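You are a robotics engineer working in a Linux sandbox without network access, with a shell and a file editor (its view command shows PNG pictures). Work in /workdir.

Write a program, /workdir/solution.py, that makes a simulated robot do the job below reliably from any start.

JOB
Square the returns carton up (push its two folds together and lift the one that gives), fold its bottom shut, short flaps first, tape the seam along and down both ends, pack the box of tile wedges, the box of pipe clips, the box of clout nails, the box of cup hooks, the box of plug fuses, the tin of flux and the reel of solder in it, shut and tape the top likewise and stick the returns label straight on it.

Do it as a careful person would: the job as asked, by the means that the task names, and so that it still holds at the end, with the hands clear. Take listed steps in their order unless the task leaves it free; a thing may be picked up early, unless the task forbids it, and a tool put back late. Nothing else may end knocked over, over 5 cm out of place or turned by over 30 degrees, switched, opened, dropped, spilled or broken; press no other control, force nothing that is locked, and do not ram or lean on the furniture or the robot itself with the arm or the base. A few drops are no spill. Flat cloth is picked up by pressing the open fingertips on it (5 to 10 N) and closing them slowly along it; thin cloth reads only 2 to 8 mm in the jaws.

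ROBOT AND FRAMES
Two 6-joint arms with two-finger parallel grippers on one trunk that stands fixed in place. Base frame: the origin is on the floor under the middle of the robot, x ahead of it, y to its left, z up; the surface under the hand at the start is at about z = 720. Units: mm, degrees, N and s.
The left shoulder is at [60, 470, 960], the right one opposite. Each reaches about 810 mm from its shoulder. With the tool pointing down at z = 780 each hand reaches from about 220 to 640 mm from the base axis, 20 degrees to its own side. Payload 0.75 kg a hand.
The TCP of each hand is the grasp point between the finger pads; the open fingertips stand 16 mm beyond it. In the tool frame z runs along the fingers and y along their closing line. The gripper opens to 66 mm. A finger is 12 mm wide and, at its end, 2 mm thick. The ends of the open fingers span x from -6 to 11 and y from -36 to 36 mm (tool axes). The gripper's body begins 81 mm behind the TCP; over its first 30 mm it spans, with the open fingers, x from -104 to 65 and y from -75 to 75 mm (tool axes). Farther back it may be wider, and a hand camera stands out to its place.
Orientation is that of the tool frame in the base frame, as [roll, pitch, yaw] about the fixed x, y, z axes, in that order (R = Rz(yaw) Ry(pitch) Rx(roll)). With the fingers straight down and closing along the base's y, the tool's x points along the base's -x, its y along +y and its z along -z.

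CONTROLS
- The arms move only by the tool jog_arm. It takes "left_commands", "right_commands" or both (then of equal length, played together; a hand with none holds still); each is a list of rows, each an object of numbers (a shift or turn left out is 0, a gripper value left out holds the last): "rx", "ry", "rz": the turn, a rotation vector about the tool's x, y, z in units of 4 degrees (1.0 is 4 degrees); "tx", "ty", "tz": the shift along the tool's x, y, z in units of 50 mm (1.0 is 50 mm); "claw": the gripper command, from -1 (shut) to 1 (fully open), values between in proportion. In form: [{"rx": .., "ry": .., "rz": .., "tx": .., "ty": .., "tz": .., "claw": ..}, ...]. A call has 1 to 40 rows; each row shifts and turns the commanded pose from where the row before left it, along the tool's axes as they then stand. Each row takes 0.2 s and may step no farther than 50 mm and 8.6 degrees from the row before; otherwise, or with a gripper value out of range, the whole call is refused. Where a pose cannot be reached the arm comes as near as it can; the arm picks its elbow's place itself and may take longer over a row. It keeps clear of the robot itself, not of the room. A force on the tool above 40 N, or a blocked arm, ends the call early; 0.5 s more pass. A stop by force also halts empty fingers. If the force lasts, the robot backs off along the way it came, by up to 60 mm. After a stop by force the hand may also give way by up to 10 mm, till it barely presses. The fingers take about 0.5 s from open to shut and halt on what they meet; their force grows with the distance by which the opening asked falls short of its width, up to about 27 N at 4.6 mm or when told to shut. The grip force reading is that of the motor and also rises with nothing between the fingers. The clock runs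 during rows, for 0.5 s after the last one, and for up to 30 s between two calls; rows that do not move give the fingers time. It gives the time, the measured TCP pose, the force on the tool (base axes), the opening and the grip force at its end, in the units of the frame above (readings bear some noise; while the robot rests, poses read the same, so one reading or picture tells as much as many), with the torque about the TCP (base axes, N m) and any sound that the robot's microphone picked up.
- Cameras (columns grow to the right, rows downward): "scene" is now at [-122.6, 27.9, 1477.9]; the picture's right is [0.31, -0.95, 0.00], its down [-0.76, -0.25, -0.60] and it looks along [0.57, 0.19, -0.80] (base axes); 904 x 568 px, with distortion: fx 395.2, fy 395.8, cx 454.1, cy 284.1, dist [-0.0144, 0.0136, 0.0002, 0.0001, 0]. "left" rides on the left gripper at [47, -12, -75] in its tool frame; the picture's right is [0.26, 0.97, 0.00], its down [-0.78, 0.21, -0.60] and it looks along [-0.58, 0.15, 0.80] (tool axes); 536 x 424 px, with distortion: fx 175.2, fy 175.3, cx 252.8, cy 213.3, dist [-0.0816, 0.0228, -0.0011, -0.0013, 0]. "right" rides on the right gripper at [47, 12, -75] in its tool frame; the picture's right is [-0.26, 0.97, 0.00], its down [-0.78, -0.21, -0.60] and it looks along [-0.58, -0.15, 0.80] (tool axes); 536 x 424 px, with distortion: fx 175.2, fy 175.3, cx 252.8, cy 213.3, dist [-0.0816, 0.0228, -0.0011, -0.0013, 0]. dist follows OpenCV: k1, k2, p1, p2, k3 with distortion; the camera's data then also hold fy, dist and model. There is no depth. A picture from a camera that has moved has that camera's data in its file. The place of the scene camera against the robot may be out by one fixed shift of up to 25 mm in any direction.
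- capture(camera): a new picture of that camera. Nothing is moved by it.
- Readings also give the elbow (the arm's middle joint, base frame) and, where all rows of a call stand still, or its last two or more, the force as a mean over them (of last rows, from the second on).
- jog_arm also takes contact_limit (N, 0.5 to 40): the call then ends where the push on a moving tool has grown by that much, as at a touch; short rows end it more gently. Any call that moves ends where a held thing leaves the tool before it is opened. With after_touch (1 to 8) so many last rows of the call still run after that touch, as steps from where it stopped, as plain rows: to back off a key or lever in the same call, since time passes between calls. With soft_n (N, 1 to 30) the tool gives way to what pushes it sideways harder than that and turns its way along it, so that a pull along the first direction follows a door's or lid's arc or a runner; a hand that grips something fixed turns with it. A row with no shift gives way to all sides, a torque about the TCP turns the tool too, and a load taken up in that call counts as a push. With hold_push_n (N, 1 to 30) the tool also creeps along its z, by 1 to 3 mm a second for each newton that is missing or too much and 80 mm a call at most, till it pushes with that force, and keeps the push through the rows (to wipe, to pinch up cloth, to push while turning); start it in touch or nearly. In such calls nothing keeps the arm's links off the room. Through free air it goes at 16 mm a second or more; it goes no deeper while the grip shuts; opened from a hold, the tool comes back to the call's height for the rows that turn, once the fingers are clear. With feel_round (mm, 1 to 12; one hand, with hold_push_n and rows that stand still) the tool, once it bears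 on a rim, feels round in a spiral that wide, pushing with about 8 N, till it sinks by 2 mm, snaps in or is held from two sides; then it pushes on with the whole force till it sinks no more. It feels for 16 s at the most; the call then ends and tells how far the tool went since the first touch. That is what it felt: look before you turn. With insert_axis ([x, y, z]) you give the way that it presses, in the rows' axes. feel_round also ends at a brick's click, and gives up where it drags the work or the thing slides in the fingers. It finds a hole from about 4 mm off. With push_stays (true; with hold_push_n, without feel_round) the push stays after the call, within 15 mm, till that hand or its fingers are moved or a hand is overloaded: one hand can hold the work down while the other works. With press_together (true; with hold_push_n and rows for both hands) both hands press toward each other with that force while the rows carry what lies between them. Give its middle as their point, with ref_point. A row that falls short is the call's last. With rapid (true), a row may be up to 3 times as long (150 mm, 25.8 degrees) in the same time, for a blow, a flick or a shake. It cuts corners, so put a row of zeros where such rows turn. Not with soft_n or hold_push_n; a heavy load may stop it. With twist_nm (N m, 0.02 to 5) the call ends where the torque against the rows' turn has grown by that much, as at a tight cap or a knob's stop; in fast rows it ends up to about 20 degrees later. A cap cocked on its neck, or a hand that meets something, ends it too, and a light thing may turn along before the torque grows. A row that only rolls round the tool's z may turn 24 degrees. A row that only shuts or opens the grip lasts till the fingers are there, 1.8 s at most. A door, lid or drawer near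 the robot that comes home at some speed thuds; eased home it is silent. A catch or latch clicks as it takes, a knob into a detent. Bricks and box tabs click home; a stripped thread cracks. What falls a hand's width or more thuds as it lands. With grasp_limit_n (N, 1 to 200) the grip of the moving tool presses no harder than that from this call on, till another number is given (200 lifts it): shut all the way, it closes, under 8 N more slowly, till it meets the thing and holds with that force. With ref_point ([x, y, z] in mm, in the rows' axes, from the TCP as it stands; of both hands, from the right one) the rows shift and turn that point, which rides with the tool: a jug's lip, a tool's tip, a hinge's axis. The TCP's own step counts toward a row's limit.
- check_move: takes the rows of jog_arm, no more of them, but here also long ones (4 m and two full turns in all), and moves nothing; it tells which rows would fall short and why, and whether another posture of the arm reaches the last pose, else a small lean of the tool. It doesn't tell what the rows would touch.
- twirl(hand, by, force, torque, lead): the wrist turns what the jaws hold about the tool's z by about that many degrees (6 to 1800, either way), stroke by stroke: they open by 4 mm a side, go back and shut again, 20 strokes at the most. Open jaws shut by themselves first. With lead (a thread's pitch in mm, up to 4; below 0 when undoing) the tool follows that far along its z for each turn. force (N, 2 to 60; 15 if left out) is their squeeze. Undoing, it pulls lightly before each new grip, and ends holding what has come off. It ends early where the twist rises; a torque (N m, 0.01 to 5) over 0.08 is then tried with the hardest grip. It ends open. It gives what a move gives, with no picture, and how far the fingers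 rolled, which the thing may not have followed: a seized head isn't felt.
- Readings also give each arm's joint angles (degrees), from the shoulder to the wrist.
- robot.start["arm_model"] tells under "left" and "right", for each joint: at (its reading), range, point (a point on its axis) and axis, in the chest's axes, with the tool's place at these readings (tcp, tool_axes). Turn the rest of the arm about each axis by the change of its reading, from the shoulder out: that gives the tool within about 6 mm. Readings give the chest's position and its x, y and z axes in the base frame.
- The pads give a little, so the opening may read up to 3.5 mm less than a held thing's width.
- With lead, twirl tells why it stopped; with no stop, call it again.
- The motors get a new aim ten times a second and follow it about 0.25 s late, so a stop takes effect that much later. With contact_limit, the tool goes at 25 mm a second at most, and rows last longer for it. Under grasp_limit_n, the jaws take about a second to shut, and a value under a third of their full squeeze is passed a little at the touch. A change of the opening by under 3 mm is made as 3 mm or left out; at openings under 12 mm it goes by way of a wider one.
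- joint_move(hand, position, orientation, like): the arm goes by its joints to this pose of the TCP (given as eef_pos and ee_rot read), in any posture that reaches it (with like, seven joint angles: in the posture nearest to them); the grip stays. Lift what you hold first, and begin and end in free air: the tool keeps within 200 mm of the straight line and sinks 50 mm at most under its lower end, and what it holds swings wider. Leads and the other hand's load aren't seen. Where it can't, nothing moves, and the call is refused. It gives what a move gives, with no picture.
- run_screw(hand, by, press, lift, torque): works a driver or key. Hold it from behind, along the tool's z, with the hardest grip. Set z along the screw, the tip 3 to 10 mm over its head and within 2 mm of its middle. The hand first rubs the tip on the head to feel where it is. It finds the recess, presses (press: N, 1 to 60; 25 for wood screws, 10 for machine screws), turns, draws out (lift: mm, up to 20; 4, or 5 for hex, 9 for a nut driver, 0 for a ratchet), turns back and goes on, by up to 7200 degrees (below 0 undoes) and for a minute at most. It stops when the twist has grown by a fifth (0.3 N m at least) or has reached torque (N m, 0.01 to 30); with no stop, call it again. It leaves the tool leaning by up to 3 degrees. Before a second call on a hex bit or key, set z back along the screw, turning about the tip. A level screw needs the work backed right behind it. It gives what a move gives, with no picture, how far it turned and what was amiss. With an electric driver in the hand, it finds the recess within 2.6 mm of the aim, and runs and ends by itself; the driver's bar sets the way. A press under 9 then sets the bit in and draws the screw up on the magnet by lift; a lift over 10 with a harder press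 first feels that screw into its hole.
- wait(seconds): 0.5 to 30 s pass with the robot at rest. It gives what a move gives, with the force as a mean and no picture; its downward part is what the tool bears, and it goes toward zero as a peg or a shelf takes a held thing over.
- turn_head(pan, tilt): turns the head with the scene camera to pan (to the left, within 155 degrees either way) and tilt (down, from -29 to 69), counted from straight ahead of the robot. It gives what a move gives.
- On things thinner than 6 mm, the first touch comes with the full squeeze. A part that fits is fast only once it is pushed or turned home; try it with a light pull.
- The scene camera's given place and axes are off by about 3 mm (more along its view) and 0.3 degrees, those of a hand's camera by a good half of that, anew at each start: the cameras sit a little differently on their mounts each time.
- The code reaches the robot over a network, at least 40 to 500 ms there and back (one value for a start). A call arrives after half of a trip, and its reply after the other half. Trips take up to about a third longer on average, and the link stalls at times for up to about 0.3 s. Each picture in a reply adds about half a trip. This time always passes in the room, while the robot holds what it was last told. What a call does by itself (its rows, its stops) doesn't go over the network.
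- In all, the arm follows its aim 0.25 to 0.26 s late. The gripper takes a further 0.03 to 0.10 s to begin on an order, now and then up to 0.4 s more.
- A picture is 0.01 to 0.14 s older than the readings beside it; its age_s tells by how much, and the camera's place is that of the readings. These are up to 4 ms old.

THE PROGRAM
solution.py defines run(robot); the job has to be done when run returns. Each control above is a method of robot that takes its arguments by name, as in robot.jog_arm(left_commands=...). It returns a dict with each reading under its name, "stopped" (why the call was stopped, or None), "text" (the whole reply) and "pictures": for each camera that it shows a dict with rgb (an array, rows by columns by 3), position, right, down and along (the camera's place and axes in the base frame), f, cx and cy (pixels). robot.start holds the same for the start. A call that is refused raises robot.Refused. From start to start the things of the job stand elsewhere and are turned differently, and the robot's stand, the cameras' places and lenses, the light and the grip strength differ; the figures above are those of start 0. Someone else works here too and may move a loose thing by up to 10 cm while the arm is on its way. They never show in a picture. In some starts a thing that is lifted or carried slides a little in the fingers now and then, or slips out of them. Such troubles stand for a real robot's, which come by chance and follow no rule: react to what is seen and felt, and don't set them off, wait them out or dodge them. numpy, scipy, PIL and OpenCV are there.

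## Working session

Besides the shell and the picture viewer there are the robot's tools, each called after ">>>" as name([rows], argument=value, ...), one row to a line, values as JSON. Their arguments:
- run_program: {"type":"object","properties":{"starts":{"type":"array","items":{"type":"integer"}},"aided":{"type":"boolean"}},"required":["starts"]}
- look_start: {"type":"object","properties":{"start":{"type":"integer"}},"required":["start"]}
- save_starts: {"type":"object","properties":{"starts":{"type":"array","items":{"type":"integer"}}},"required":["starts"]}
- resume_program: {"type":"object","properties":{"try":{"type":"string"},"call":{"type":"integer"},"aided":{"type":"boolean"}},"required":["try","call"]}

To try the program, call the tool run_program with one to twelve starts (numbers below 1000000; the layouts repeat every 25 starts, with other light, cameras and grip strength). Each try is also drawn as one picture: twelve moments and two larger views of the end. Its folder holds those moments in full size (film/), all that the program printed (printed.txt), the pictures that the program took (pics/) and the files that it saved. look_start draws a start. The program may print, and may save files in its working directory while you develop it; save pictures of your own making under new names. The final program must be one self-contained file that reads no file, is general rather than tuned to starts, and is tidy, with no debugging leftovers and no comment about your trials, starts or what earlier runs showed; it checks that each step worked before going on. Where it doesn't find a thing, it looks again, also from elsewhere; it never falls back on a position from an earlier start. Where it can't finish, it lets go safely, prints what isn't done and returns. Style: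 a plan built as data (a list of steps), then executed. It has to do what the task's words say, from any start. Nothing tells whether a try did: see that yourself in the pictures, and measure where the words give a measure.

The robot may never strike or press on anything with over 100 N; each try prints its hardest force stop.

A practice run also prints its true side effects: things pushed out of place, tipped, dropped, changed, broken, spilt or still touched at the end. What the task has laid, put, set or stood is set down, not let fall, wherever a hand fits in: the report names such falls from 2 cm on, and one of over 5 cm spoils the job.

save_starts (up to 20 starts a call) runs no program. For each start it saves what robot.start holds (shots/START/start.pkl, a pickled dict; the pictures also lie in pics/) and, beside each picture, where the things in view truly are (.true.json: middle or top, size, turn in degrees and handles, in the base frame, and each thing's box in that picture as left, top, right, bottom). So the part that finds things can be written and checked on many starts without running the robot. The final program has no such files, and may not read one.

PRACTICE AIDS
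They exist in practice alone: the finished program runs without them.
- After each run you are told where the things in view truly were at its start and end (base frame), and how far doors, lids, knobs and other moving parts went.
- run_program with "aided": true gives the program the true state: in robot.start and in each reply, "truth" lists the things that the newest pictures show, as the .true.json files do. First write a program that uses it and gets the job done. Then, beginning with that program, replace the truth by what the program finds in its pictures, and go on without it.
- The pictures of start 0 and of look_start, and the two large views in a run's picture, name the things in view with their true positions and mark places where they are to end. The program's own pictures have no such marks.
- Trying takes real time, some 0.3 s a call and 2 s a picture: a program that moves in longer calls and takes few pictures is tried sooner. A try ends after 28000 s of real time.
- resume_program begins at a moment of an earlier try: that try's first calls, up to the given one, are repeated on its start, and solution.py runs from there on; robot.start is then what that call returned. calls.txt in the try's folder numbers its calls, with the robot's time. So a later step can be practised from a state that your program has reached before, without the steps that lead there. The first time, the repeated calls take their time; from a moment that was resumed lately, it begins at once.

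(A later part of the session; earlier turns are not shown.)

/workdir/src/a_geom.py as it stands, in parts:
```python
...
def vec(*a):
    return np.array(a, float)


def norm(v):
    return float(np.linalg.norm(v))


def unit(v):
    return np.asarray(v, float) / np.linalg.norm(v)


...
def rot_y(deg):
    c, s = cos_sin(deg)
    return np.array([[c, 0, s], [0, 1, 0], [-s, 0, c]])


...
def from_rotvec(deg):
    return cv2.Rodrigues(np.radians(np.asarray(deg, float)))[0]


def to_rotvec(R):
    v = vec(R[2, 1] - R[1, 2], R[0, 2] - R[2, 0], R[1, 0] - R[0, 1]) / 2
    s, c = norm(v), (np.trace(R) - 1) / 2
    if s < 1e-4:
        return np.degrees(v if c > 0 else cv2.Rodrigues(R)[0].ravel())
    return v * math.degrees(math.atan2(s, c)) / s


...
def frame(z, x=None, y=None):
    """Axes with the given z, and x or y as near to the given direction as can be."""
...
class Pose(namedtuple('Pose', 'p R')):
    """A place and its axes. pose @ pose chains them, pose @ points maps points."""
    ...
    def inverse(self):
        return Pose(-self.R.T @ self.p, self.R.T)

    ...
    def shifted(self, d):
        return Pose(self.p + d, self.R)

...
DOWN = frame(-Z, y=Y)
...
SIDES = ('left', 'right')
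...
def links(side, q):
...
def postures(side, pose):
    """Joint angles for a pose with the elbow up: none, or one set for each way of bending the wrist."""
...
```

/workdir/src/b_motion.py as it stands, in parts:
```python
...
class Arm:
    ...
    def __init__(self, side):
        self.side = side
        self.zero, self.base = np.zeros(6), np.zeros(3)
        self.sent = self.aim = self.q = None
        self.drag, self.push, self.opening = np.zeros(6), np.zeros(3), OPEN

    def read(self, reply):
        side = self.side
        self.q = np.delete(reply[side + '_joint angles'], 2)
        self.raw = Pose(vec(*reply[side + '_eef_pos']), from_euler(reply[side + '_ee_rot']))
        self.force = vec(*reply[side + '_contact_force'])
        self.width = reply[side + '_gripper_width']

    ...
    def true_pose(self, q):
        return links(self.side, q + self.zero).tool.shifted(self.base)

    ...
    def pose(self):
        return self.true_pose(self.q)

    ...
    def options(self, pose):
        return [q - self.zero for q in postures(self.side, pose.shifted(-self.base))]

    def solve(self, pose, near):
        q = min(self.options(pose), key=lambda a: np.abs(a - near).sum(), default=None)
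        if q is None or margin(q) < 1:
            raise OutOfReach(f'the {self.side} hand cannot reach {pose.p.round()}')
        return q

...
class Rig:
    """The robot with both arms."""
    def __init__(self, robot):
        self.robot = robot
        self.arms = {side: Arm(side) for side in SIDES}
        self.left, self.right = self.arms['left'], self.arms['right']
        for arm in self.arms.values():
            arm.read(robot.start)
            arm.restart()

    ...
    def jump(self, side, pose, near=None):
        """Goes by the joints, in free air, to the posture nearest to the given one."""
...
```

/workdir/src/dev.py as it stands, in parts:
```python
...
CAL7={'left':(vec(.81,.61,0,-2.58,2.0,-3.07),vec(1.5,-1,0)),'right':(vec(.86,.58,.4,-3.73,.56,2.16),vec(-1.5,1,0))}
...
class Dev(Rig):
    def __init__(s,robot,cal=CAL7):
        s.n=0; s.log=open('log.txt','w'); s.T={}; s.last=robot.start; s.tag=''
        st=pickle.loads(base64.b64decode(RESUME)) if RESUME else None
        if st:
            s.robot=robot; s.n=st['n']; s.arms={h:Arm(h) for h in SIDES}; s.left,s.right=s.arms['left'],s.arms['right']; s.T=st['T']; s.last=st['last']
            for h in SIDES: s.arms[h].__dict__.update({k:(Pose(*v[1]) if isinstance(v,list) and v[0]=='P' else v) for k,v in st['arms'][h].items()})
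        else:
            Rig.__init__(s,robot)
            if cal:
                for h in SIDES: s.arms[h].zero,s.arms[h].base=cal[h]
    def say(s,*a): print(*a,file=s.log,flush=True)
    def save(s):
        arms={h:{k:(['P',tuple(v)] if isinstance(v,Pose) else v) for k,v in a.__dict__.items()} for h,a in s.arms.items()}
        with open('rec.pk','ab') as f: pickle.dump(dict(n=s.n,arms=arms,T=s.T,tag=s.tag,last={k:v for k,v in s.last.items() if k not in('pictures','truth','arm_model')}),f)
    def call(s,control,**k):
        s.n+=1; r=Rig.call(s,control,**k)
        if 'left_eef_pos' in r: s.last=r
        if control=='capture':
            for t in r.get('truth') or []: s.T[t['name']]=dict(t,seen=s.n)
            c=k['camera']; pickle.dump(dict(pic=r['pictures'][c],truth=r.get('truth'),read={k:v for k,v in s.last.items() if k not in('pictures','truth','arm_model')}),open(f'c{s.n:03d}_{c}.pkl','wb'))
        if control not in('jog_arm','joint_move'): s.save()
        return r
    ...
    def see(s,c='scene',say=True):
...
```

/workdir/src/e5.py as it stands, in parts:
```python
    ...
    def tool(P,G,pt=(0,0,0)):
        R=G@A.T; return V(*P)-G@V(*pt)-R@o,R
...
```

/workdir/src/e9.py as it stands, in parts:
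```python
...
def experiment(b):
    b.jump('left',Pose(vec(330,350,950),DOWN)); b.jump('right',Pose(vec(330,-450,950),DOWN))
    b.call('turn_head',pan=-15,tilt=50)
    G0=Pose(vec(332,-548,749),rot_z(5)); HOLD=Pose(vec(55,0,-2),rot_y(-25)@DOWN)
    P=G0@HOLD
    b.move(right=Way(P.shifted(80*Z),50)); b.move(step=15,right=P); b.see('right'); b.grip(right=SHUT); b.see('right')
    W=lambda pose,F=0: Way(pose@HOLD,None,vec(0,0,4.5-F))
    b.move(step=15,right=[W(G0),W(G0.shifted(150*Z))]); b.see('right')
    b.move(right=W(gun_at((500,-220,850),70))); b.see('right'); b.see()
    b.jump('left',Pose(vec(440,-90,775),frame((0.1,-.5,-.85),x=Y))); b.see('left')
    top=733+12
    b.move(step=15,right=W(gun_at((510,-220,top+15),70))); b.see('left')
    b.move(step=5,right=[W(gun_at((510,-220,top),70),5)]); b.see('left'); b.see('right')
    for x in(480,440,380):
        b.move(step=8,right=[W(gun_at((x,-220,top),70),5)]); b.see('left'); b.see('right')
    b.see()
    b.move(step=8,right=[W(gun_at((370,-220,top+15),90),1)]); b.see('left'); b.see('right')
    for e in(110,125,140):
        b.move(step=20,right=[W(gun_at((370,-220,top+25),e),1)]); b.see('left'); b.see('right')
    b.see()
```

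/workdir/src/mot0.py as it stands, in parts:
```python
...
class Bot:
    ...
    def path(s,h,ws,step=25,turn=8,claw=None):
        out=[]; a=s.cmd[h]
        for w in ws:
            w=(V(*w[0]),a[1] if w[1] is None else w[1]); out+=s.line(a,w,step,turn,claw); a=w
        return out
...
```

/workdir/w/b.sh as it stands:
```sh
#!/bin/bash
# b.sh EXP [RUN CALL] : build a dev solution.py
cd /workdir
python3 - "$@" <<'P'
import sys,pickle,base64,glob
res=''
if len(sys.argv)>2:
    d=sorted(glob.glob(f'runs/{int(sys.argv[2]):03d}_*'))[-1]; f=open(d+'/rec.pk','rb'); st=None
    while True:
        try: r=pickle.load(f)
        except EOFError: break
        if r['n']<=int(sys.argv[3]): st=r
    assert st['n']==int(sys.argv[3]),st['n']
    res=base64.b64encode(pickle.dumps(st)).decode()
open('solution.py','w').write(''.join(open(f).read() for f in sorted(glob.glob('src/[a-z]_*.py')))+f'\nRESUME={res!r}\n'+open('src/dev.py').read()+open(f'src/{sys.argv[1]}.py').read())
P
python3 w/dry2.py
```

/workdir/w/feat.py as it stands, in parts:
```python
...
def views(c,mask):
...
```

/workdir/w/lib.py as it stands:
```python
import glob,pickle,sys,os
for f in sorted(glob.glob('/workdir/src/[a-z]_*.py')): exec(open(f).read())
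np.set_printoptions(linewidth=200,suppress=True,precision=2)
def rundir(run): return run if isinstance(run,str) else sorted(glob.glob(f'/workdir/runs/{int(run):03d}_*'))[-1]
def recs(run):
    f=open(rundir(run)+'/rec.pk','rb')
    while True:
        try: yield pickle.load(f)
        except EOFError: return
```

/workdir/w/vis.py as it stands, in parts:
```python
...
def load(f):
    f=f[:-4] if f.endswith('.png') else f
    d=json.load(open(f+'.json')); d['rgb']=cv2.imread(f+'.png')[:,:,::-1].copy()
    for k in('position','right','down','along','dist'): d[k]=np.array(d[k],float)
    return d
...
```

View /workdir/w/m.jpg

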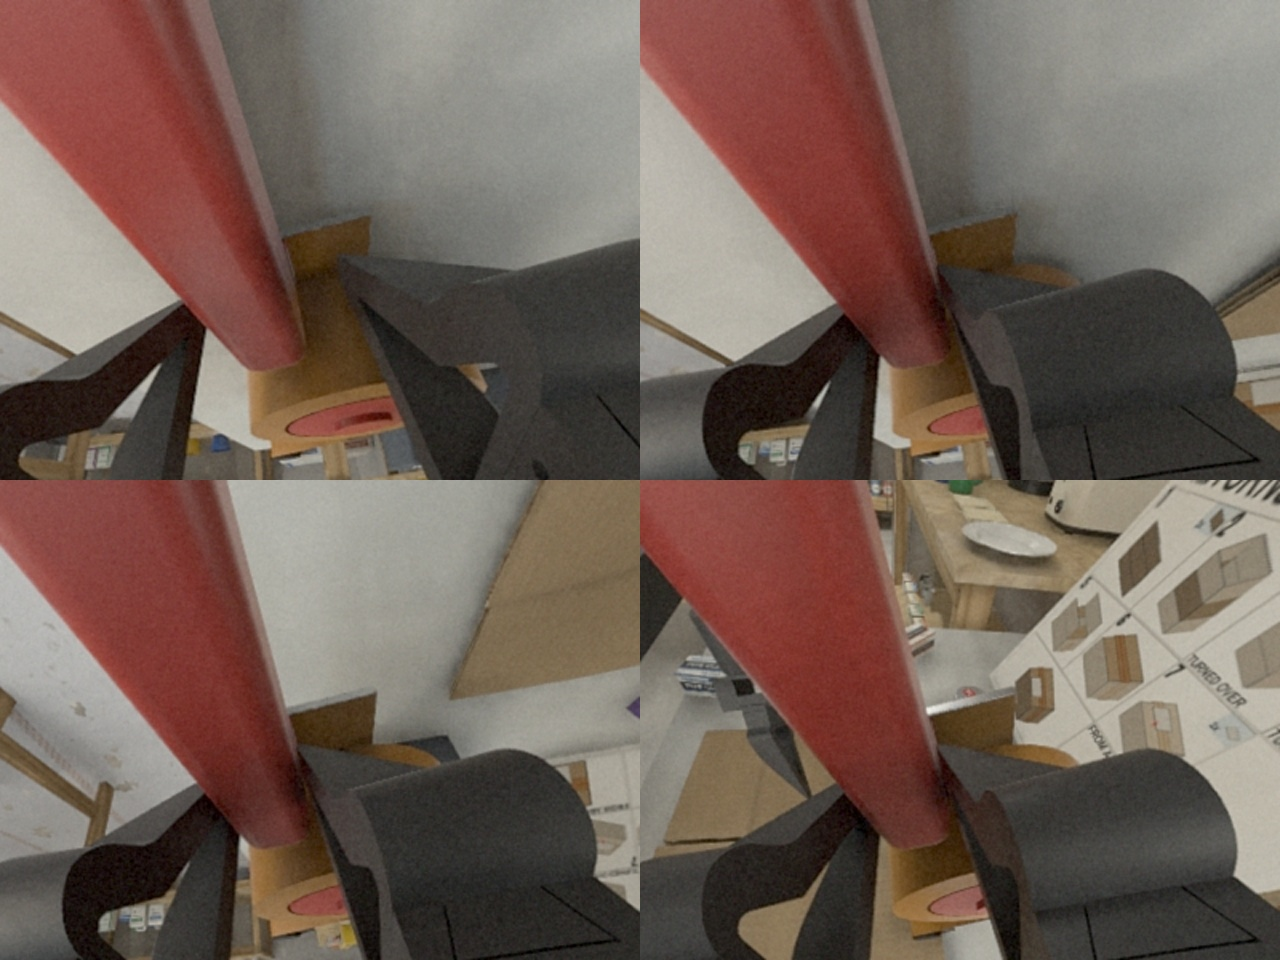

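```bash
cd /workdir; cat w/jfit.py; echo ------; cat w/ba.py; echo -----; cat w/feat.py; echo ----; cat src/e6.py
```

```text
exec(open('/workdir/w/vis.py').read())
import sys
np.set_printoptions(linewidth=200,suppress=True,precision=2)
def axes(h,q):
    s=SG[h]; A=Rz(s*q[0]); p,R,el,w=fk(h,q); F=A@Ry(q[1]+q[2])
    ax=np.array([s*V(0,0,1),A[:,1],A[:,1],s*F[:,2],(F@Rz(s*q[3]))[:,1],s*R[:,2]]); o=np.array([SH[h],SH[h],el,w,w,w])
    ms=[(0.8,(SH[h]+el)/2,2),(0.45,el+F[:,2]*120,3),(0.35,w-F[:,2]*40,4),(0.8,w+R[:,2]*85+R[:,0]*-8,6)]
    tau=np.array([sum(np.cross(c-o[i],(0,0,-9.81*m))@ax[i] for m,c,k in ms if k>i)/1000 for i in range(6)])
    return ax,o,p,R,tau
for d in sys.argv[1:]:
  D=pickle.load(open(d+'/ba.pk','rb'))
  for h in SH:
    for model in('off','off+flex','off+flex+bl','off+flex+tool','off+flex+bl+tool'):
      X=[];Y=[]
      for r in D:
        if r['h']!=h or r['n']<300: continue
        ax,o,p,R,tau=axes(h,r['q']); Jm=np.vstack([np.cross(ax,p-o).T*np.pi/180,ax.T*5])
        cols=[Jm,np.vstack([np.eye(3),np.zeros((3,3))])]
        if 'flex' in model: cols.append((Jm*tau)[:,1:5])
        if 'bl' in model: cols.append((Jm*np.tanh(tau/0.05))[:,3:5])
        if 'tool' in model: cols.append(np.vstack([R,np.zeros((3,3))])); cols.append(np.vstack([np.zeros((3,2)),5*R[:,:2]]))
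        X.append(np.hstack(cols)); Y.append(np.r_[r['dp'],5*r['dr']])
      X=np.vstack(X);Y=np.concatenate(Y); x=np.linalg.solve(X.T@X+1e-3*np.eye(X.shape[1]),X.T@Y); e=(Y-X@x).reshape(-1,6)
      print(h[0],model.ljust(17),'rms %.1f mm %.2f deg'%(np.sqrt((e[:,:3]**2).mean()),np.sqrt((e[:,3:]**2).mean())/5),x[:6],x[6:9],x[9:])
------
exec(open('/workdir/w/vis.py').read())
import sys
d=sys.argv[1]; C,M=pickle.load(open(d+'/matches.pk','rb'))
I=np.concatenate([[m[0]]*len(m[2]) for m in M]); J=np.concatenate([[m[1]]*len(m[2]) for m in M]); A=np.vstack([m[2] for m in M]); B=np.vstack([m[3] for m in M])
P0=np.array([c['position'] for c in C]); N=len(C); sc=np.array([c['cam']=='scene' for c in C])
keep=~(sc[I]&sc[J]); I,J,A,B=I[keep],J[keep],A[keep],B[keep]
R=Rot.identity(N); T=P0.copy()
def resid(R,T):
    a=R[I].apply(A); b=R[J].apply(B); t=T[J]-T[I]; ta=np.cross(t,a); tb=np.cross(t,b); n=np.sqrt((ta**2).sum(1)+(tb**2).sum(1)); ab=np.cross(a,b)
    e=(ab*t).sum(1)/n
    da=np.cross(a,np.cross(b,t))/n[:,None]; db=np.cross(b,np.cross(t,a))/n[:,None]
    dn=(np.cross(a,ta)+np.cross(b,tb))/n[:,None]; dt=ab/n[:,None]-dn*(e/n)[:,None]
    return e,da,db,dt
import scipy.sparse as sp
for s in [4,3,2,1.5,1,.7,.5,.4,.3,.25,.2,.2,.15,.15,.15,.15,.15]:
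    e,da,db,dt=resid(R,T); s=np.radians(s); w=1/(1+(e/s)**2)**2/s**2*0.3
    Jv=np.hstack([-dt,da,dt,db]); col=np.hstack([I[:,None]*6+np.arange(6),J[:,None]*6+np.arange(6)])
    Jm=sp.csr_matrix((Jv.ravel(),col.ravel(),np.arange(0,Jv.size+1,12)),shape=(len(e),6*N))
    H=(Jm.T@sp.diags(w)@Jm).toarray(); g=Jm.T@(w*e)
    x=np.hstack([T-P0,R.as_rotvec()]).ravel(); pr=np.array([[1/20**2]*3+[1/np.radians(.15 if k else 4)**2]*3 for k in sc]).ravel()
    dx=-np.linalg.solve(H+np.diag(pr),g+pr*x).reshape(N,6); T=T+dx[:,:3]; R=Rot.from_rotvec(dx[:,3:])*R
cov=np.sqrt(np.diag(np.linalg.inv(H+np.diag(pr)))).reshape(N,6)
print('inl',(np.abs(e)<np.radians(.3)).mean(),'rms',np.degrees(np.sqrt(np.mean(e[np.abs(e)<np.radians(.3)]**2))))
out=[]
for i,c in enumerate(C):
    ni=((np.abs(e)<np.radians(.3))&((I==i)|(J==i))).sum(); r=R[i].as_rotvec(degrees=True)
    if sc[i]: print('scene',(T[i]-P0[i]).round(1),r.round(2),ni); continue
    h=c['cam']; p,Rt=rpose(c['read'],h); q=np.delete(c['read'][h+'_joint angles'],2); p2=T[i]+R[i].apply(p-P0[i])
    out.append(dict(h=h,q=q,p=p,R=Rt,dp=p2-p,dr=r,n=ni))
    if len(sys.argv)>2: print(h[0],q.round().astype(int),'dp',(p2-p).round().astype(int),'dr',r.round(1),'tool',(Rt.T@r).round(1),ni)
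pickle.dump(out,open(d+'/ba.pk','wb'))
-----
exec(open('/workdir/w/vis.py').read())
import sys,os,itertools
def loadrun(d):
    out=[]
    for f in sorted(glob.glob(d+'/c*_*.pkl')):
        x=pickle.load(open(f,'rb')); c=x['pic']
        for k in('position','right','down','along','dist'): c[k]=np.array(c[k],float)
        c['cam']=f[:-4].split('_')[-1]; c['read']=x['read']; c['truth']=x['truth']; c['n']=int(os.path.basename(f)[1:4]); out.append(c)
    return out
def fingermask(cs):
    m=np.percentile(np.array([c['rgb'].max(2) for c in cs]),85,axis=0); m=(m<np.percentile(m,60)*0.72).astype(np.uint8)
    return cv2.dilate(m,np.ones((9,9),np.uint8))==0
sift=cv2.SIFT_create(contrastThreshold=0.012)
def views(c,mask):
    g=cv2.cvtColor(c['rgb'],cv2.COLOR_RGB2GRAY); g=(255*(g/255.)**0.7).astype(np.uint8); out={}
    s=1.5; xs=np.arange(800,150,-1/s); ys=np.arange(550,-700,-1/s); X,Y=np.meshgrid(xs,ys,indexing='ij')
    Ps={'tab':np.stack([X,Y,X*0+745],-1)}
    a=np.linspace(-1.15,1.15,640); A,B=np.meshgrid(a,a); O=V(400,0,950)
    Ps['+x']=V(780,0,860)+A[...,None]*V(0,-400,0)+B[...,None]*V(0,0,-400)
    for n,d in(('fx',V(1,0,0)),('fy',V(0,1,0)),('f-y',V(0,-1,0)),('f-x',V(-1,0,0))):
        Ps[n]=c['position']+1000*(d+A[...,None]*np.cross(d,(0,0,1))+B[...,None]*V(0,0,-1))
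    for n,P in Ps.items():
        Q=P-c['position']; cosang=Q@c['along']/np.linalg.norm(Q,axis=-1)
        uv=np.nan_to_num(proj(c,P),nan=-9); uv[cosang<0.38]=-9; uv=uv.astype(np.float32)
        m=cv2.erode(cv2.remap(mask.astype(np.uint8),uv[...,0],uv[...,1],cv2.INTER_NEAREST),np.ones((7,7),np.uint8))
        if m.mean()<0.02: continue
        im=cv2.remap(g,uv[...,0],uv[...,1],cv2.INTER_CUBIC)
        k=sift.detect(im,m); k=sorted({(round(x.pt[0],1),round(x.pt[1],1)):x for x in k if 3<x.size<30}.values(),key=lambda x:-x.response)[:700]
        if len(k)<5: continue
        for x in k: x.angle=0
        k,D=sift.compute(im,k); pt=np.array([x.pt for x in k],np.float32)
        W=cv2.remap(Q.astype(np.float32),pt[:,:1],pt[:,1:],cv2.INTER_LINEAR)[:,0].astype(float); W/=np.linalg.norm(W,axis=1)[:,None]
        D=np.sqrt(D/D.sum(1)[:,None]); out[n]=(W,D)
    return out
if __name__=='__main__':
    d=sys.argv[1]; C=loadrun(d); C=[c for c in C if c['cam']!='scene' or c['n']<=10]
    M={h:fingermask([c for c in C if c['cam']==h]) for h in SH}; M['scene']=np.ones((568,904),bool)
    F=[views(c,M[c['cam']]) for c in C]; out=[]
    for i,j in itertools.combinations(range(len(C)),2):
        A=[];B=[]
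        for n in F[i]:
            if n not in F[j]: continue
            (a,da),(b,db)=F[i][n],F[j][n]; S=da@db.T; o=np.argsort(-S,1)[:,:2]; r=np.arange(len(a)); d1=np.sqrt(np.maximum(2-2*S[r,o[:,0]],0)); d2=np.sqrt(2-2*S[r,o[:,1]])
            ok=(d1<0.8*d2)&(S.argmax(0)[o[:,0]]==r)&(d1<0.45); A+=list(a[ok]); B+=list(b[o[ok,0]])
        if len(A)>=8: out.append((i,j,np.array(A),np.array(B)))
    for c in C: del c['rgb']
    pickle.dump((C,out),open(d+'/matches.pk','wb')); print(len(out),sum(len(o[2]) for o in out))
----
def run(robot):
    b=Bot(robot)
    b.jm('left',(300,450,1000),DOWN); b.jm('right',(300,-450,1000),DOWN)
    for pan,tilt in((-10,50),(25,45),(-40,45),(0,20)):
        b.call('turn_head',pan=pan,tilt=tilt); b.cap('scene')
    b.call('turn_head',pan=-10,tilt=50)
    rng=np.random.default_rng(1)
    for h,s in(('left',1),('right',-1)):
        n=0
        while n<26:
            p=V(rng.uniform(300,560),s*rng.uniform(-80,450),rng.uniform(870,1050))
            big=n>=12
            R=Rz(rng.uniform(-70,70)+(180 if n%3==0 else 0))@DOWN
            R=Rx(-s*rng.uniform(-20,85 if big else 30))@Ry(rng.uniform(-50 if big else -20,20))@R
            if big: p[2]=max(p[2],930)
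            sol=ik(h,p,R)
            if not sol: continue
            i=int(np.argmin([abs(a[0][3])+(1000 if a[1]<8 else 0) for a in sol]))
            if sol[i][1]<8 or (p-R[:,2]*200)[0]<200: continue
            try: b.jm(h,p,R,i)
            except robot.Refused as e: b.say('refused',e); continue
            b.cap(h); n+=1
            if n%4==0: b.cap('scene')
        b.jm(h,(300,s*450,1000),DOWN)
```

```bash
cd /workdir; python3 - <<'P'
exec(open('w/lib.py').read())
D=[]
for r in recs(22):
    g=r['T'].get('red tape gun')
    if g and g['seen']==r['n'] and r['n']>=8: D.append((r['arms']['right']['q'],vec(*g['handles'][0]),vec(*g['centre']),r['n']))
z0=vec(.86,.58,.4,-3.73,.56,2.16)
def res(x):
    o=[]
    for q,h,c,n in D:
        P=links('right',q+x[:6]).tool.shifted(x[6:9])
        o+=[*(P@x[9:12]-h),*(P@x[12:15]-c)]
    return np.r_[o,(x[:6]-z0)/3,x[6:9]/4]
s=optimize.least_squares(res,np.r_[z0,np.zeros(9)]); print(s.x); print(s.fun[:-9].reshape(-1,6)[::2].round(1))
P
```

```text
[  0.93  -0.16   0.49  -3.6    0.38   2.16   4.06   3.79   1.44  56.22   0.39 -23.88 -28.27  17.23  16.2 ]
[[-0.3 -0.2  0.  -0.6  0.4 -0.3]
 [ 0.2 -0.8  0.2  0.1 -0.1  0.1]
 [ 0.1 -0.   0.1 -0.1 -0.5 -0. ]
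 [ 0.5  0.7 -0.3 -0.1  0.7 -0.2]
 [ 0.1 -0.3 -0.   0.5  0.5  0. ]
 [-0.1  0.5 -0.1 -0.5 -0.3 -1. ]
 [ 0.4 -0.   0.2 -0.1 -0.2  0.3]
 [ 0.4 -0.   0.2  0.9 -0.2  0.3]
 [ 0.4  0.   0.3 -0.4  0.2 -0.2]
 [-0.2 -0.1 -0.4  0.6 -0.5 -0.2]
 [-0.1 -0.   0.6  0.1 -0.4  0.4]
 [-0.2 -0.   0.2 -0.  -0.1 -0.4]]
```

```bash
cd /workdir
cat > src/c_sight.py <<'P'


# ---------------------------------------------------------------- pictures

class View:
    """A picture with its camera. The pose follows the rig's present calibration."""

    def __init__(self, rig, camera, picture):
        self.rig, self.camera, self.rgb = rig, camera, np.asarray(picture['rgb'])
        self.matrix = np.array([[picture['f'], 0, picture['cx']], [0, picture.get('fy', picture['f']), picture['cy']],
                                [0, 0, 1]])
        self.dist = np.array(picture.get('dist', np.zeros(5)), float)
        self.joints = {side: arm.q for side, arm in rig.arms.items()}
        self.given = Pose(vec(*picture['position']), frame(picture['along'], x=picture['right']))
        if camera in SIDES:
            self.given = rig.arms[camera].raw.inverse() @ self.given
        self.place()

    def place(self):
        if self.camera in SIDES:
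            arm = self.rig.arms[self.camera]
            self.pose = arm.true_pose(self.joints[self.camera]) @ self.given @ nudge(arm.mount)
        else:
            self.pose = (self.given @ nudge(self.rig.head_mount)).shifted(self.rig.head_shift)
        return self.pose

    def project(self, points):
        """Pixels of points; far outside the picture for those that the lens does not take in."""
        local = self.pose.local(points)
        depth = np.maximum(local[..., 2], 1e-3)
        x, y = local[..., 0] / depth, local[..., 1] / depth
        k1, k2, p1, p2, k3 = self.dist
        r = np.minimum(x * x + y * y, 30)
        g = 1 + r * (k1 + r * (k2 + r * k3))
        u = self.matrix[0, 0] * (x * g + 2 * p1 * x * y + p2 * (r + 2 * x * x)) + self.matrix[0, 2]
        v = self.matrix[1, 1] * (y * g + p1 * (r + 2 * y * y) + 2 * p2 * x * y) + self.matrix[1, 2]
        return np.where((r < 6)[..., None], np.stack([u, v], -1), -999.0)

    def rays(self, pixels):
        flat = np.asarray(pixels, float).reshape(-1, 1, 2)
        n = cv2.undistortPointsIter(flat, self.matrix, self.dist, None, None, (3, 30, 1e-6)).reshape(-1, 2)
        d = np.column_stack([n, np.ones(len(n))]) @ self.pose.R.T
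        return (d / np.linalg.norm(d, axis=1)[:, None]).reshape(np.shape(pixels)[:-1] + (3,))

    def on_level(self, pixels, z):
        d = self.rays(pixels)
        return self.pose.p + d * ((z - self.pose.p[2]) / d[..., 2])[..., None]


def nudge(six):
    return Pose(six[:3], from_rotvec(six[3:]))


def sample(image, pixels, how=cv2.INTER_LINEAR):
    """Values of an image at pixels of any layout; 0 outside it."""
    shape = pixels.shape[:-1]
    flat = pixels.reshape(-1, 2).astype(np.float32)
    count = len(flat)
    flat = np.pad(flat, ((0, -count % 1024), (0, 0))).reshape(-1, 1024, 2)
    values = cv2.remap(image, flat[..., 0], flat[..., 1], how)
    return values.reshape(-1, *image.shape[2:])[:count].reshape(shape + image.shape[2:])


def grid(origin, across, down):
    """Points of a plane as a picture: across and down are the offsets of its columns and rows."""
    return origin + across[None] + down[:, None]


# ---------------------------------------------------------------- self-calibration

def upright_features(view, usable):
    """SIFT features of the picture redrawn on level and upright planes: world directions and descriptors."""
    grey = (255 * (cv2.cvtColor(view.rgb, cv2.COLOR_RGB2GRAY) / 255) ** 0.7).astype(np.uint8)
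    span = np.linspace(-1.15, 1.15, 560)[:, None]
    planes = [grid(vec(0, 0, 745), np.arange(560, -720, -0.9)[:, None] * Y, np.arange(820, 150, -0.9)[:, None] * X),
              grid(vec(780, 0, 860), -span * 400 * Y, -span * 400 * Z)]
    planes += [grid(view.pose.p + 1000 * d, span * 1000 * np.cross(d, Z), -span * 1000 * Z) for d in (X, Y, -Y, -X)]
    sift, found = cv2.SIFT_create(contrastThreshold=0.012), {}
    for i, plane in enumerate(planes):
        pixels = view.project(plane)
        mask = cv2.erode(sample(usable, pixels, cv2.INTER_NEAREST), np.ones((7, 7), np.uint8))
        if mask.mean() < 0.03:
            continue
        x, y, w, h = cv2.boundingRect(mask)
        box = np.s_[y:y + h, x:x + w]
        image = sample(grey, pixels[box], cv2.INTER_CUBIC)
        keys = {k.pt: k for k in sift.detect(image, mask[box]) if 2.5 < k.size < 30}
        keys = sorted(keys.values(), key=lambda k: -k.response)[:700]
        if len(keys) < 5:
            continue
        for key in keys:
            key.angle = 0
        keys, marks = sift.compute(image, keys)
        at = np.array([k.pt for k in keys])
        toward = plane[y, x] + at[:, :1] * (plane[0, 1] - plane[0, 0]) + at[:, 1:] * (plane[1, 0] - plane[0, 0])
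        toward = view.pose.local(toward)
        found[i] = toward / np.linalg.norm(toward, axis=1)[:, None], np.sqrt(marks / marks.sum(1)[:, None])
    return found


def match_features(first, second):
    """Pairs of directions, each in its camera's axes, that show the same spot."""
    pairs = [np.zeros((0, 2, 3))]
    for plane in first.keys() & second.keys():
        (a, marks_a), (b, marks_b) = first[plane], second[plane]
        apart = np.sqrt(np.maximum(2 - 2 * marks_a @ marks_b.T, 0))
        best, nearest = apart.argmin(1), np.partition(apart, 1, axis=1)
        good = (nearest[:, 0] < np.minimum(0.8 * nearest[:, 1], 0.45)) & (apart.argmin(0)[best] == np.arange(len(a)))
        pairs.append(np.stack([a[good], b[best[good]]], 1))
    return np.concatenate(pairs)


def free_of_fingers(views):
    """Where a hand camera's pictures are not always dark."""
    light = np.percentile([v.rgb.max(2) for v in views], 85, axis=0)
    return 1 - cv2.dilate((light < 0.72 * np.percentile(light, 60)).astype(np.uint8), np.ones((9, 9), np.uint8))


def find_matches(views):
    usable = {side: free_of_fingers([v for v in views if v.camera == side]) for side in SIDES}
    features = [upright_features(v, usable.get(v.camera, np.ones(v.rgb.shape[:2], np.uint8))) for v in views]
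    pairs = [(i, j, match_features(features[i], features[j])) for i, j in itertools.combinations(range(len(views)), 2)
             if views[i].camera in SIDES or views[j].camera in SIDES]
    return [pair for pair in pairs if len(pair[2]) >= 8]


ARM_DOUBT = [1, 1, 1, 3, 3, 3] + [0.5] * 3 + [1.2] * 3 + [0.15] * 3
HEAD_DOUBT = [15] * 3 + [2.5] * 3 + [0.25] * 3


def calibrate(rig, views, matches):
    """Finds the joints' zero errors and the cameras' places that make all matched rays meet.

    Returns the number of matches that fit."""
    doubt = vec(*ARM_DOUBT, *ARM_DOUBT, *HEAD_DOUBT)
    first, second = (np.concatenate([[m[k]] * len(m[2]) for m in matches]) for k in (0, 1))
    pairs = np.concatenate([m[2] for m in matches])
    columns = np.hstack([first[:, None] * 6 + np.arange(6), second[:, None] * 6 + np.arange(6)]).ravel()

    def poses(x):
        for arm, part in zip(rig.arms.values(), (x[:15], x[15:30])):
            arm.zero, arm.base, arm.mount = part[:6], part[6:9], part[9:]
        rig.head_shift, rig.head_mount = x[30:33], x[33:]
        return [view.place() for view in views]

    x = np.zeros(len(doubt))
    for scale in np.radians([4, 3, 2, 1.5, 1, 0.7, 0.5, 0.4, 0.3, 0.25, 0.2, 0.2, 0.15, 0.15, 0.15, 0.15]):
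        now = poses(x)
        slopes = np.array([np.concatenate([[*(b.p - a.p), *np.radians(to_rotvec(b.R @ a.R.T))]
                                           for a, b in zip(now, poses(x + 0.05 * e))]) for e in np.eye(len(x))]).T / 0.05
        places, axes = np.array([p.p for p in now]), np.array([p.R for p in now])
        a, b = np.einsum('nij,nj->ni', axes[first], pairs[:, 0]), np.einsum('nij,nj->ni', axes[second], pairs[:, 1])
        line = places[second] - places[first]
        la, lb, ab = np.cross(line, a), np.cross(line, b), np.cross(a, b)
        size = np.sqrt((la ** 2).sum(1) + (lb ** 2).sum(1))[:, None]
        error = (ab * line).sum(1) / size[:, 0]
        by_line = (ab - (np.cross(a, la) + np.cross(b, lb)) * error[:, None] / size) / size
        rows = np.hstack([-by_line, -np.cross(a, lb) / size, by_line, np.cross(b, la) / size])
        rows = sparse.csr_matrix((rows.ravel(), columns, np.arange(0, rows.size + 1, 12)),
                                 shape=(len(error), 6 * len(views))) @ slopes
        weight = 0.3 / (scale * (1 + (error / scale) ** 2)) ** 2
        x = x - np.linalg.solve(rows.T @ (rows * weight[:, None]) + np.diag(doubt ** -2),
                                rows.T @ (weight * error) + x / doubt ** 2)
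    poses(x)
    return int((np.abs(error) < math.radians(0.3)).sum())
P
python3 - <<'P'
import re
s=open('/workdir/src/b_motion.py').read()
s=s.replace("self.zero, self.base = np.zeros(6), np.zeros(3)","self.zero, self.base, self.mount = np.zeros(6), np.zeros(3), np.zeros(6)")
s=s.replace("        self.left, self.right = self.arms['left'], self.arms['right']\n","        self.left, self.right = self.arms['left'], self.arms['right']\n        self.head_shift, self.head_mount = np.zeros(3), np.zeros(6)\n")
open('/workdir/src/b_motion.py','w').write(s)
P
cat >> w/lib.py <<'P'
class _R: pass
def fakerig(start=None):
    r=_R(); r.start=start or pickle.load(open('/workdir/shots/7/start.pkl','rb')); return Rig(r)
def getview(rig,f):
    x=pickle.load(open(f,'rb'))
    for a in rig.arms.values(): a.read(x['read'])
    v=View(rig,f[:-4].split('_')[-1],x['pic']); v.truth={t['name']:t for t in x['truth'] or []}; v.n=int(os.path.basename(f)[1:].split('_')[0]); v.read=x['read']; return v
def getviews(rig,run,pat='*'): return [getview(rig,f) for f in sorted(glob.glob(f'{rundir(run)}/c{pat}.pkl'))]
def tile(ims,cols,f='/workdir/w/m.jpg'):
    H=max(i.shape[0] for i in ims); W=max(i.shape[1] for i in ims); ims=[cv2.copyMakeBorder(i,0,H-i.shape[0],0,W-i.shape[1],0) for i in ims]
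    while len(ims)%cols: ims.append(ims[0]*0)
    im=np.vstack([np.hstack(ims[i:i+cols]) for i in range(0,len(ims),cols)]); cv2.imwrite(f,im); print(im.shape)
P
cat > w/caltest.py <<'P'
exec(open('/workdir/w/lib.py').read())
import time
d=sys.argv[1]; rig=fakerig(); V=[v for v in getviews(rig,d) if v.camera!='scene' or v.n<=10]
if not os.path.exists(d+'/m2.pk'):
    t=time.time(); M=find_matches(V); pickle.dump(M,open(d+'/m2.pk','wb')); print('t',time.time()-t,len(V))
M=pickle.load(open(d+'/m2.pk','rb'))
G=[]
for r in recs(22):
    g=r['T'].get('red tape gun')
    if g and g['seen']==r['n'] and r['n']>=8: G.append((r['arms']['right']['q'],vec(*g['handles'][0]),vec(*g['centre'])))
def gun():
    A=[];y=[]
    for q,h,c in G:
        P=rig.right.true_pose(q); z=np.zeros((3,3)); A+=[np.hstack([P.R,z,np.eye(3)]),np.hstack([z,P.R,np.eye(3)])]; y+=[h-P.p,c-P.p]
    A=np.vstack(A);y=np.concatenate(y); x=np.linalg.lstsq(A,y,rcond=None)[0]; x0=np.linalg.lstsq(A[:,:6],y,rcond=None)[0]
    return 'gun shift',x[6:],'rms',np.std(y-A@x).round(2),np.std(y-A[:,:6]@x0).round(2)
for base in(0.01,0.5,3,20):
    ARM_DOUBT[6:9]=[base]*3; n=calibrate(rig,V,M); print('base',base,n,*(gun() if '7' in d[-1] else []))
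    for a in rig.arms.values(): print('  ',a.zero,a.base,a.mount)
    print('  ',rig.head_shift,rig.head_mount)
P
(python3 w/caltest.py runs/018_start12 > /tmp/c12.txt 2>&1 &) ; python3 w/caltest.py runs/018_start7; sleep 15; cat /tmp/c12.txt
```

```text
t 50.40998864173889 56
base 0.01 46414 gun shift [4.08 3.73 0.37] rms 0.42 1.28
   [ 1.03 -0.01 -0.24 -2.76  1.99 -2.97] [-0. -0. -0.] [ 0.28  0.27 -1.04  0.18  0.24  0.19]
   [ 1.   -0.02  0.35 -3.31  0.6   2.2 ] [0. 0. 0.] [ 2.26  1.9   0.39 -0.05  0.03  0.01]
   [-13.85  -2.65  -9.86] [ 1.03  2.82  1.19 -0.14 -0.08  0.18]
base 0.5 46607 gun shift [3.72 2.38 0.49] rms 0.41 1.16
   [ 0.87  0.03 -0.23 -2.76  2.   -2.96] [-0.61 -1.21 -0.66] [ 0.26  0.62 -1.13  0.21  0.24  0.19]
   [ 1.02  0.11  0.33 -3.31  0.6   2.2 ] [0.62 1.21 0.68] [ 2.22  1.88  0.51 -0.05  0.04  0.02]
   [-12.67  -2.66 -11.61] [ 0.94  2.39  1.11 -0.16 -0.13  0.14]
base 3 46662 gun shift [3.19 1.65 0.33] rms 0.41 1.01
   [ 0.78  0.05 -0.24 -2.77  2.01 -2.96] [-0.85 -1.61 -0.57] [ 0.26  0.75 -1.16  0.22  0.24  0.2 ]
   [ 1.06  0.15  0.33 -3.31  0.6   2.2 ] [1.33 1.71 1.05] [ 2.19  1.86  0.54 -0.06  0.04  0.02]
   [-12.02  -2.54 -12.08] [ 1.07  2.17  1.06 -0.17 -0.17  0.11]
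base 20 46664 gun shift [-2.35  0.45 -5.24] rms 0.42 1.75
   [ 0.78  0.06 -0.24 -2.77  2.01 -2.96] [ 4.64 -0.47  5.02] [ 0.26  0.76 -1.16  0.22  0.24  0.2 ]
   [ 1.06  0.15  0.34 -3.31  0.6   2.2 ] [6.88 2.89 6.63] [ 2.19  1.86  0.54 -0.06  0.04  0.02]
   [-6.48 -1.36 -6.55] [ 1.08  2.15  1.05 -0.17 -0.17  0.11]
t 66.29448866844177 56
base 0.01 51620
   [-0.32 -0.04 -0.18  1.    1.08  0.26] [-0.  0.  0.] [ 0.88 -1.7   1.63 -0.07  0.1   0.07]
   [-0.54 -0.03 -0.02  1.2   1.22 -1.97] [ 0. -0. -0.] [-0.1   1.17 -2.1  -0.04  0.01  0.  ]
   [  1.32  -6.43 -13.43] [ 0.49 -0.39 -0.85  0.07  0.42  0.13]
base 0.5 51649
   [-0.33 -0.06 -0.18  1.    1.08  0.26] [-0.45  0.48  0.1 ] [ 0.88 -1.75  1.64 -0.08  0.1   0.06]
   [-0.46 -0.07 -0.    1.21  1.21 -1.97] [ 0.45 -0.48 -0.09] [-0.06  1.1  -2.08 -0.04  0.01  0.  ]
   [  0.76  -6.34 -13.07] [ 0.66 -0.42 -0.82  0.07  0.39  0.11]
base 3 51649
   [-0.37 -0.06 -0.19  1.    1.08  0.26] [-0.99  0.78  0.51] [ 0.88 -1.77  1.64 -0.08  0.1   0.06]
   [-0.39 -0.1   0.01  1.21  1.21 -1.96] [ 0.97 -0.53 -0.  ] [-0.04  1.08 -2.08 -0.04  0.   -0.  ]
   [  0.51  -6.08 -12.83] [ 0.82 -0.47 -0.84  0.08  0.35  0.09]
base 20 51650
   [-0.37 -0.06 -0.19  1.    1.08  0.26] [-1.25  3.58  6.42] [ 0.88 -1.77  1.64 -0.08  0.1   0.06]
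   [-0.39 -0.1   0.01  1.21  1.21 -1.96] [0.78 2.25 5.91] [-0.04  1.08 -2.08 -0.04  0.   -0.  ]
   [ 0.27 -3.28 -6.94] [ 0.83 -0.48 -0.84  0.08  0.35  0.09]
```

```bash
cd /workdir; python3 - <<'P'
s=open('src/b_motion.py').read()
s=s.replace("self.zero, self.base, self.mount = np.zeros(6), np.zeros(3), np.zeros(6)","self.zero, self.mount = np.zeros(6), np.zeros(6)")
s=s.replace("return links(self.side, q + self.zero).tool.shifted(self.base)","return links(self.side, q + self.zero).tool")
s=s.replace("postures(self.side, pose.shifted(-self.base))","postures(self.side, pose)")
open('src/b_motion.py','w').write(s)
s=open('src/c_sight.py').read()
s=s.replace("[1, 1, 1, 3, 3, 3] + [0.5] * 3 + [1.2] * 3","[1, 0.5, 0.5, 3, 3, 3] + [1.2] * 3")
s=s.replace("""(x[:15], x[15:30])):
            arm.zero, arm.base, arm.mount = part[:6], part[6:9], part[9:]
        rig.head_shift, rig.head_mount = x[30:33], x[33:]""","""(x[:12], x[12:24])):
            arm.zero, arm.mount = part[:6], part[6:]
        rig.head_shift, rig.head_mount = x[24:27], x[27:]""")
open('src/c_sight.py','w').write(s)
s=open('src/dev.py').read()
s=s.replace(s[s.index("CAL7="):s.index("I_=")],"""CALS={7:[[1.03,-0.01,-0.24,-2.76,1.99,-2.97],[.28,.27,-1.04,.18,.24,.19],[1.0,-.02,.35,-3.31,.6,2.2],[2.26,1.9,.39,-.05,.03,.01],[-13.85,-2.65,-9.86],[1.03,2.82,1.19,-.14,-.08,.18]]}
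def setcal(s,c): s.left.zero,s.left.mount,s.right.zero,s.right.mount,s.head_shift,s.head_mount=[np.array(x,float) for x in c]
def getcal(s): return [s.left.zero,s.left.mount,s.right.zero,s.right.mount,s.head_shift,s.head_mount]
""")
s=s.replace("cal=CAL7","cal=CALS[7]")
s=s.replace("""            if cal:
                for h in SIDES: s.arms[h].zero,s.arms[h].base=cal[h]""","""            if cal: setcal(s,cal)""")
s=s.replace("for k,v in st['arms'][h].items()})\n","for k,v in st['arms'][h].items()})\n            setcal(s,st['cal'])\n")
s=s.replace("dict(n=s.n,arms=arms,","dict(n=s.n,cal=getcal(s),arms=arms,")
s=s.replace("pickle.dump(dict(pic=r['pictures'][c],","pickle.dump(dict(cal=getcal(s),pic=r['pictures'][c],")
open('src/dev.py','w').write(s)
s=open('w/lib.py').read()
s=s.replace("    v=View(rig,","    if 'cal' in x and not getattr(rig,'own',0): rig.left.zero,rig.left.mount,rig.right.zero,rig.right.mount,rig.head_shift,rig.head_mount=x['cal']\n    v=View(rig,")
open('w/lib.py','w').write(s)
P
cat > w/z.py <<'P'
# z.py RUN cols px width point|gun pats... : upright zoomed views -> w/m.jpg
exec(open('/workdir/w/lib.py').read())
def zoom(v,P,width,px,g=0.7):
    d=unit(P-v.pose.p); r=unit(np.cross(d,Z)); dn=np.cross(d,r); a=np.linspace(-width/2,width/2,px)[:,None]
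    im=sample(v.rgb,v.project(grid(P,a*r,a*dn)),cv2.INTER_CUBIC)[:,:,::-1]; im=(255*(im/255.)**g).astype(np.uint8).copy()
    cv2.putText(im,f'{v.n}{v.camera[0]}',(3,14),0,0.5,(0,255,255),1); return im
if __name__=='__main__':
    run,cols,px,width,pt=int(sys.argv[1]),int(sys.argv[2]),int(sys.argv[3]),float(sys.argv[4]),sys.argv[5]; rig=fakerig(); ims=[]
    for pat in sys.argv[6:]:
        for v in getviews(rig,run,'%03d_*'%int(pat) if pat.isdigit() else pat):
            if pt.startswith('gun'):
                P=links('right',v.joints['right']+rig.right.zero).tool@Pose(vec(55,0,-2),rot_y(-25)@DOWN).inverse()@(225,-24,0)
            elif pt in SIDES: P=links(pt,v.joints[pt]+rig.arms[pt].zero).tool@(0,0,16)
            else: P=vec(*map(float,pt.split(',')))
            ims.append(zoom(v,P,width,px))
    tile(ims,cols)
P
python3 - <<'P'
s=open('/workdir/src/e9.py').read()
s=s.replace("b.jump('left',Pose(vec(440,-90,775),frame((0.1,-.5,-.85),x=Y)))","b.jump('left',Pose(vec(440,-60,830),frame((0.1,-.75,-.66),x=Z)))")
s=s.replace("b.jump('left',Pose(vec(440,-60,830),frame((0.1,-.75,-.66),x=Z)))","b.jump('left',Pose(vec(450,-130,800),frame((0.0,-.93,-.36),x=Z)))")
s=s.replace("; b.see('right')","")
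s=s.replace("top),70),5)]); b.see('left')\n    for","top),70),8)]); b.see('left')\n    for").replace("top),70),5)","top),70),8)")
open('/workdir/src/e9.py','w').write(s)
P
tail -22 src/e9.py; w/b.sh e9
```

```text
    R=frame(z,x=x)@frame(cam,x=X).T
    return Pose(vec(*P)-z*d-R@vec(47,-12*SIGN[side],-75),R)
def experiment(b):
    b.jump('left',Pose(vec(330,350,950),DOWN)); b.jump('right',Pose(vec(330,-450,950),DOWN))
    b.call('turn_head',pan=-15,tilt=50)
    G0=Pose(vec(332,-548,749),rot_z(5)); HOLD=Pose(vec(55,0,-2),rot_y(-25)@DOWN)
    P=G0@HOLD
    b.move(right=Way(P.shifted(80*Z),50)); b.move(step=15,right=P); b.grip(right=SHUT)
    W=lambda pose,F=0: Way(pose@HOLD,None,vec(0,0,4.5-F))
    b.move(step=15,right=[W(G0),W(G0.shifted(150*Z))])
    b.move(right=W(gun_at((500,-220,850),70))); b.see()
    b.jump('left',Pose(vec(450,-130,800),frame((0.0,-.93,-.36),x=Z))); b.see('left')
    top=733+12
    b.move(step=15,right=W(gun_at((510,-220,top+15),70))); b.see('left')
    b.move(step=5,right=[W(gun_at((510,-220,top),70),8)]); b.see('left')
    for x in(480,440,380):
        b.move(step=8,right=[W(gun_at((x,-220,top),70),8)]); b.see('left')
    b.see()
    b.move(step=8,right=[W(gun_at((370,-220,top+15),90),1)]); b.see('left')
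    for e in(110,125,140):
        b.move(step=20,right=[W(gun_at((370,-220,top+25),e),1)]); b.see('left')
    b.see()
2 jump R 330,-450,954 e 0,0,4 r1 F 0,1,0 w66
4  R 387,-545,828 e 0,-1,1 r0 F 0,1,0 w66
5  R 389,-544,749 e 2,-1,2 r1 F 0,1,0 w66
6 grip R 389,-544,749 e 2,-1,2 r1 F 0,1,0 w66
7  R 394,-547,912 e 7,-4,15 r3 F 0,1,0 w66
8  R 474,-215,1046 e 4,3,16 r2 F 0,1,0 w66
   [9s]
Traceback (most recent call last):
  File "<string>", line 566, in run
  File "<string>", line 585, in experiment
  File "<string>", line 553, in jump
  File "<string>", line 278, in jump
sol.OutOfReach: the left hand cannot reach [ 450. -130.  800.]

   [10s]
```

```bash
cd /workdir; python3 - <<'P'
exec(open('w/lib.py').read())
for z in((0,-.93,-.36),(0.3,-.9,-.3),(-.2,-.9,-.3)):
  for x in(Z,-Z): print(z,x,[q.round() for q in postures('left',Pose(vec(450,-130,800),frame(z,x=x)))])
P
```

```text
(0, -0.93, -0.36) [0. 0. 1.] [array([47., 69., 48., 89., 40., 72.]), array([  47.,   69.,   48.,  -91.,  -40., -108.])]
(0, -0.93, -0.36) [-0. -0. -1.] [array([  47.,   69.,   48.,   89.,   40., -108.]), array([ 47.,  69.,  48., -91., -40.,  72.])]
(0.3, -0.9, -0.3) [0. 0. 1.] [array([ 52.,  63.,  64., 133.,  26.,  37.]), array([  52.,   63.,   64.,  -47.,  -26., -143.])]
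(0.3, -0.9, -0.3) [-0. -0. -1.] [array([  52.,   63.,   64.,  133.,   26., -143.]), array([ 52.,  63.,  64., -47., -26.,  37.])]
(-0.2, -0.9, -0.3) [0. 0. 1.] []
(-0.2, -0.9, -0.3) [-0. -0. -1.] []
```

```bash
cd /workdir; sed -i "s|Pose(vec(450,-130,800),frame((0.0,-.93,-.36),x=Z))|Pose(vec(440,-125,815),frame((0.15,-.95,-.25),x=Z))|" src/e9.py; w/b.sh e9
```

```text
dry ok
```

>>> run_program(starts=[7], aided=true)

```text
start 7: the program ran to its end; ended at 43 s after 31 calls; force stops 0; side effects: returns gun is still touched; picture: runs/023_start7/film.png
truly, at the start (base frame, mm): returns carton middle [390.0, -75.0, 722.0], turned -90.0 degrees; box of tile wedges middle [391.0, 173.0, 738.0], turned -16.0 degrees; returns carton inside top [345.0, -75.0, 808.0], turned -90.0 degrees; box of pipe clips middle [247.0, 144.0, 737.0], turned -10.0 degrees; box of clout nails middle [556.0, 247.0, 736.0], turned 45.0 degrees; box of cup hooks middle [244.0, 295.0, 734.0], turned -54.0 degrees; box of plug fuses middle [572.0, -89.0, 731.0], turned -177.0 degrees; tin of flux middle [621.0, 72.0, 737.0], turned -66.0 degrees; reel of solder middle [452.0, 312.0, 734.0], turned -78.0 degrees; returns label middle [615.0, -395.0, 795.0], turned -90.0 degrees; returns carton front bottom flap middle [296.0, -75.0, 722.0], turned to 0.0 degrees (shut 90.0, open 0.0); returns carton left bottom flap middle [300.0, -40.0, 729.0], turned to 0.0 degrees (shut 90.0, open 0.0); returns carton left wall middle [390.0, -40.0, 729.0], turned to 2.0 degrees (shut 90.0, open 0.0); returns carton back bottom flap middle [296.0, -245.0, 732.0], turned to 0.0 degrees (shut 90.0, open 0.0); returns carton back wall middle [390.0, -245.0, 732.0], turned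 to 178.0 degrees (shut 90.0, open 0.0); returns carton left top flap middle [480.0, -40.0, 729.0], turned to 0.0 degrees (shut 90.0, open 0.0)
truly, at the end (base frame, mm): box of tile wedges middle [391.0, 173.0, 738.0], turned -16.0 degrees; returns carton inside top [345.0, -75.0, 808.0], turned -90.0 degrees; box of pipe clips middle [247.0, 144.0, 737.0], turned -10.0 degrees; box of clout nails middle [556.0, 247.0, 736.0], turned 45.0 degrees; box of cup hooks middle [244.0, 295.0, 734.0], turned -54.0 degrees; box of plug fuses middle [572.0, -89.0, 731.0], turned -177.0 degrees; tin of flux middle [621.0, 72.0, 737.0], turned -66.0 degrees; reel of solder middle [452.0, 312.0, 734.0], turned -78.0 degrees; returns label middle [615.0, -395.0, 795.0], turned -90.0 degrees; red tape gun middle [520.0, -216.0, 826.0], turned 179.0 degrees; returns carton front top flap middle [484.0, -75.0, 722.0], turned to 0.0 degrees (shut 90.0, open 0.0); returns carton left top flap middle [480.0, -40.0, 729.0], turned to 0.0 degrees (shut 90.0, open 0.0); returns carton left wall middle [390.0, -40.0, 729.0], turned to 2.0 degrees (shut 90.0, open 0.0); returns carton back top flap middle [484.0, -245.0, 731.0], turned to 0.4 degrees (shut 90.0, open 0.0); returns carton back wall middle [390.0, -245.0, 732.0], turned to 178.0 degrees (shut 90.0, open 0.0); returns carton front bottom flap middle [296.0, -75.0, 722.0], turned to -0.0 degrees (shut 90.0, open 0.0)
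truly, parts that move: returns carton front bottom flap turns from 90 (shut) to 0 (open) degrees: 0 at the start, 0 to 0 on the way, -0 at the end; returns carton left bottom flap turns from 90 (shut) to 0 (open) degrees: 0 at the start, 0 to 0 on the way, 0 at the end; returns carton left wall turns from 90 (shut) to 0 (open) degrees: 2 at the start, 2 to 2 on the way, 2 at the end; returns carton back bottom flap turns from 90 (shut) to 0 (open) degrees: 0 at the start, 0 to 0 on the way, 0 at the end; returns carton back wall turns from 90 (shut) to 0 (open) degrees: 178 at the start, 178 to 178 on the way, 178 at the end; returns carton left top flap turns from 90 (shut) to 0 (open) degrees: 0 at the start, 0 to 0 on the way, 0 at the end; returns carton back top flap turns from 90 (shut) to 0 (open) degrees: 0 at the start, 0 to 0.5 on the way, 0.4 at the end; returns carton front top flap turns from 90 (shut) to 0 (open) degrees: 0 at the start, 0 to 0 on the way, 0 at the end
```

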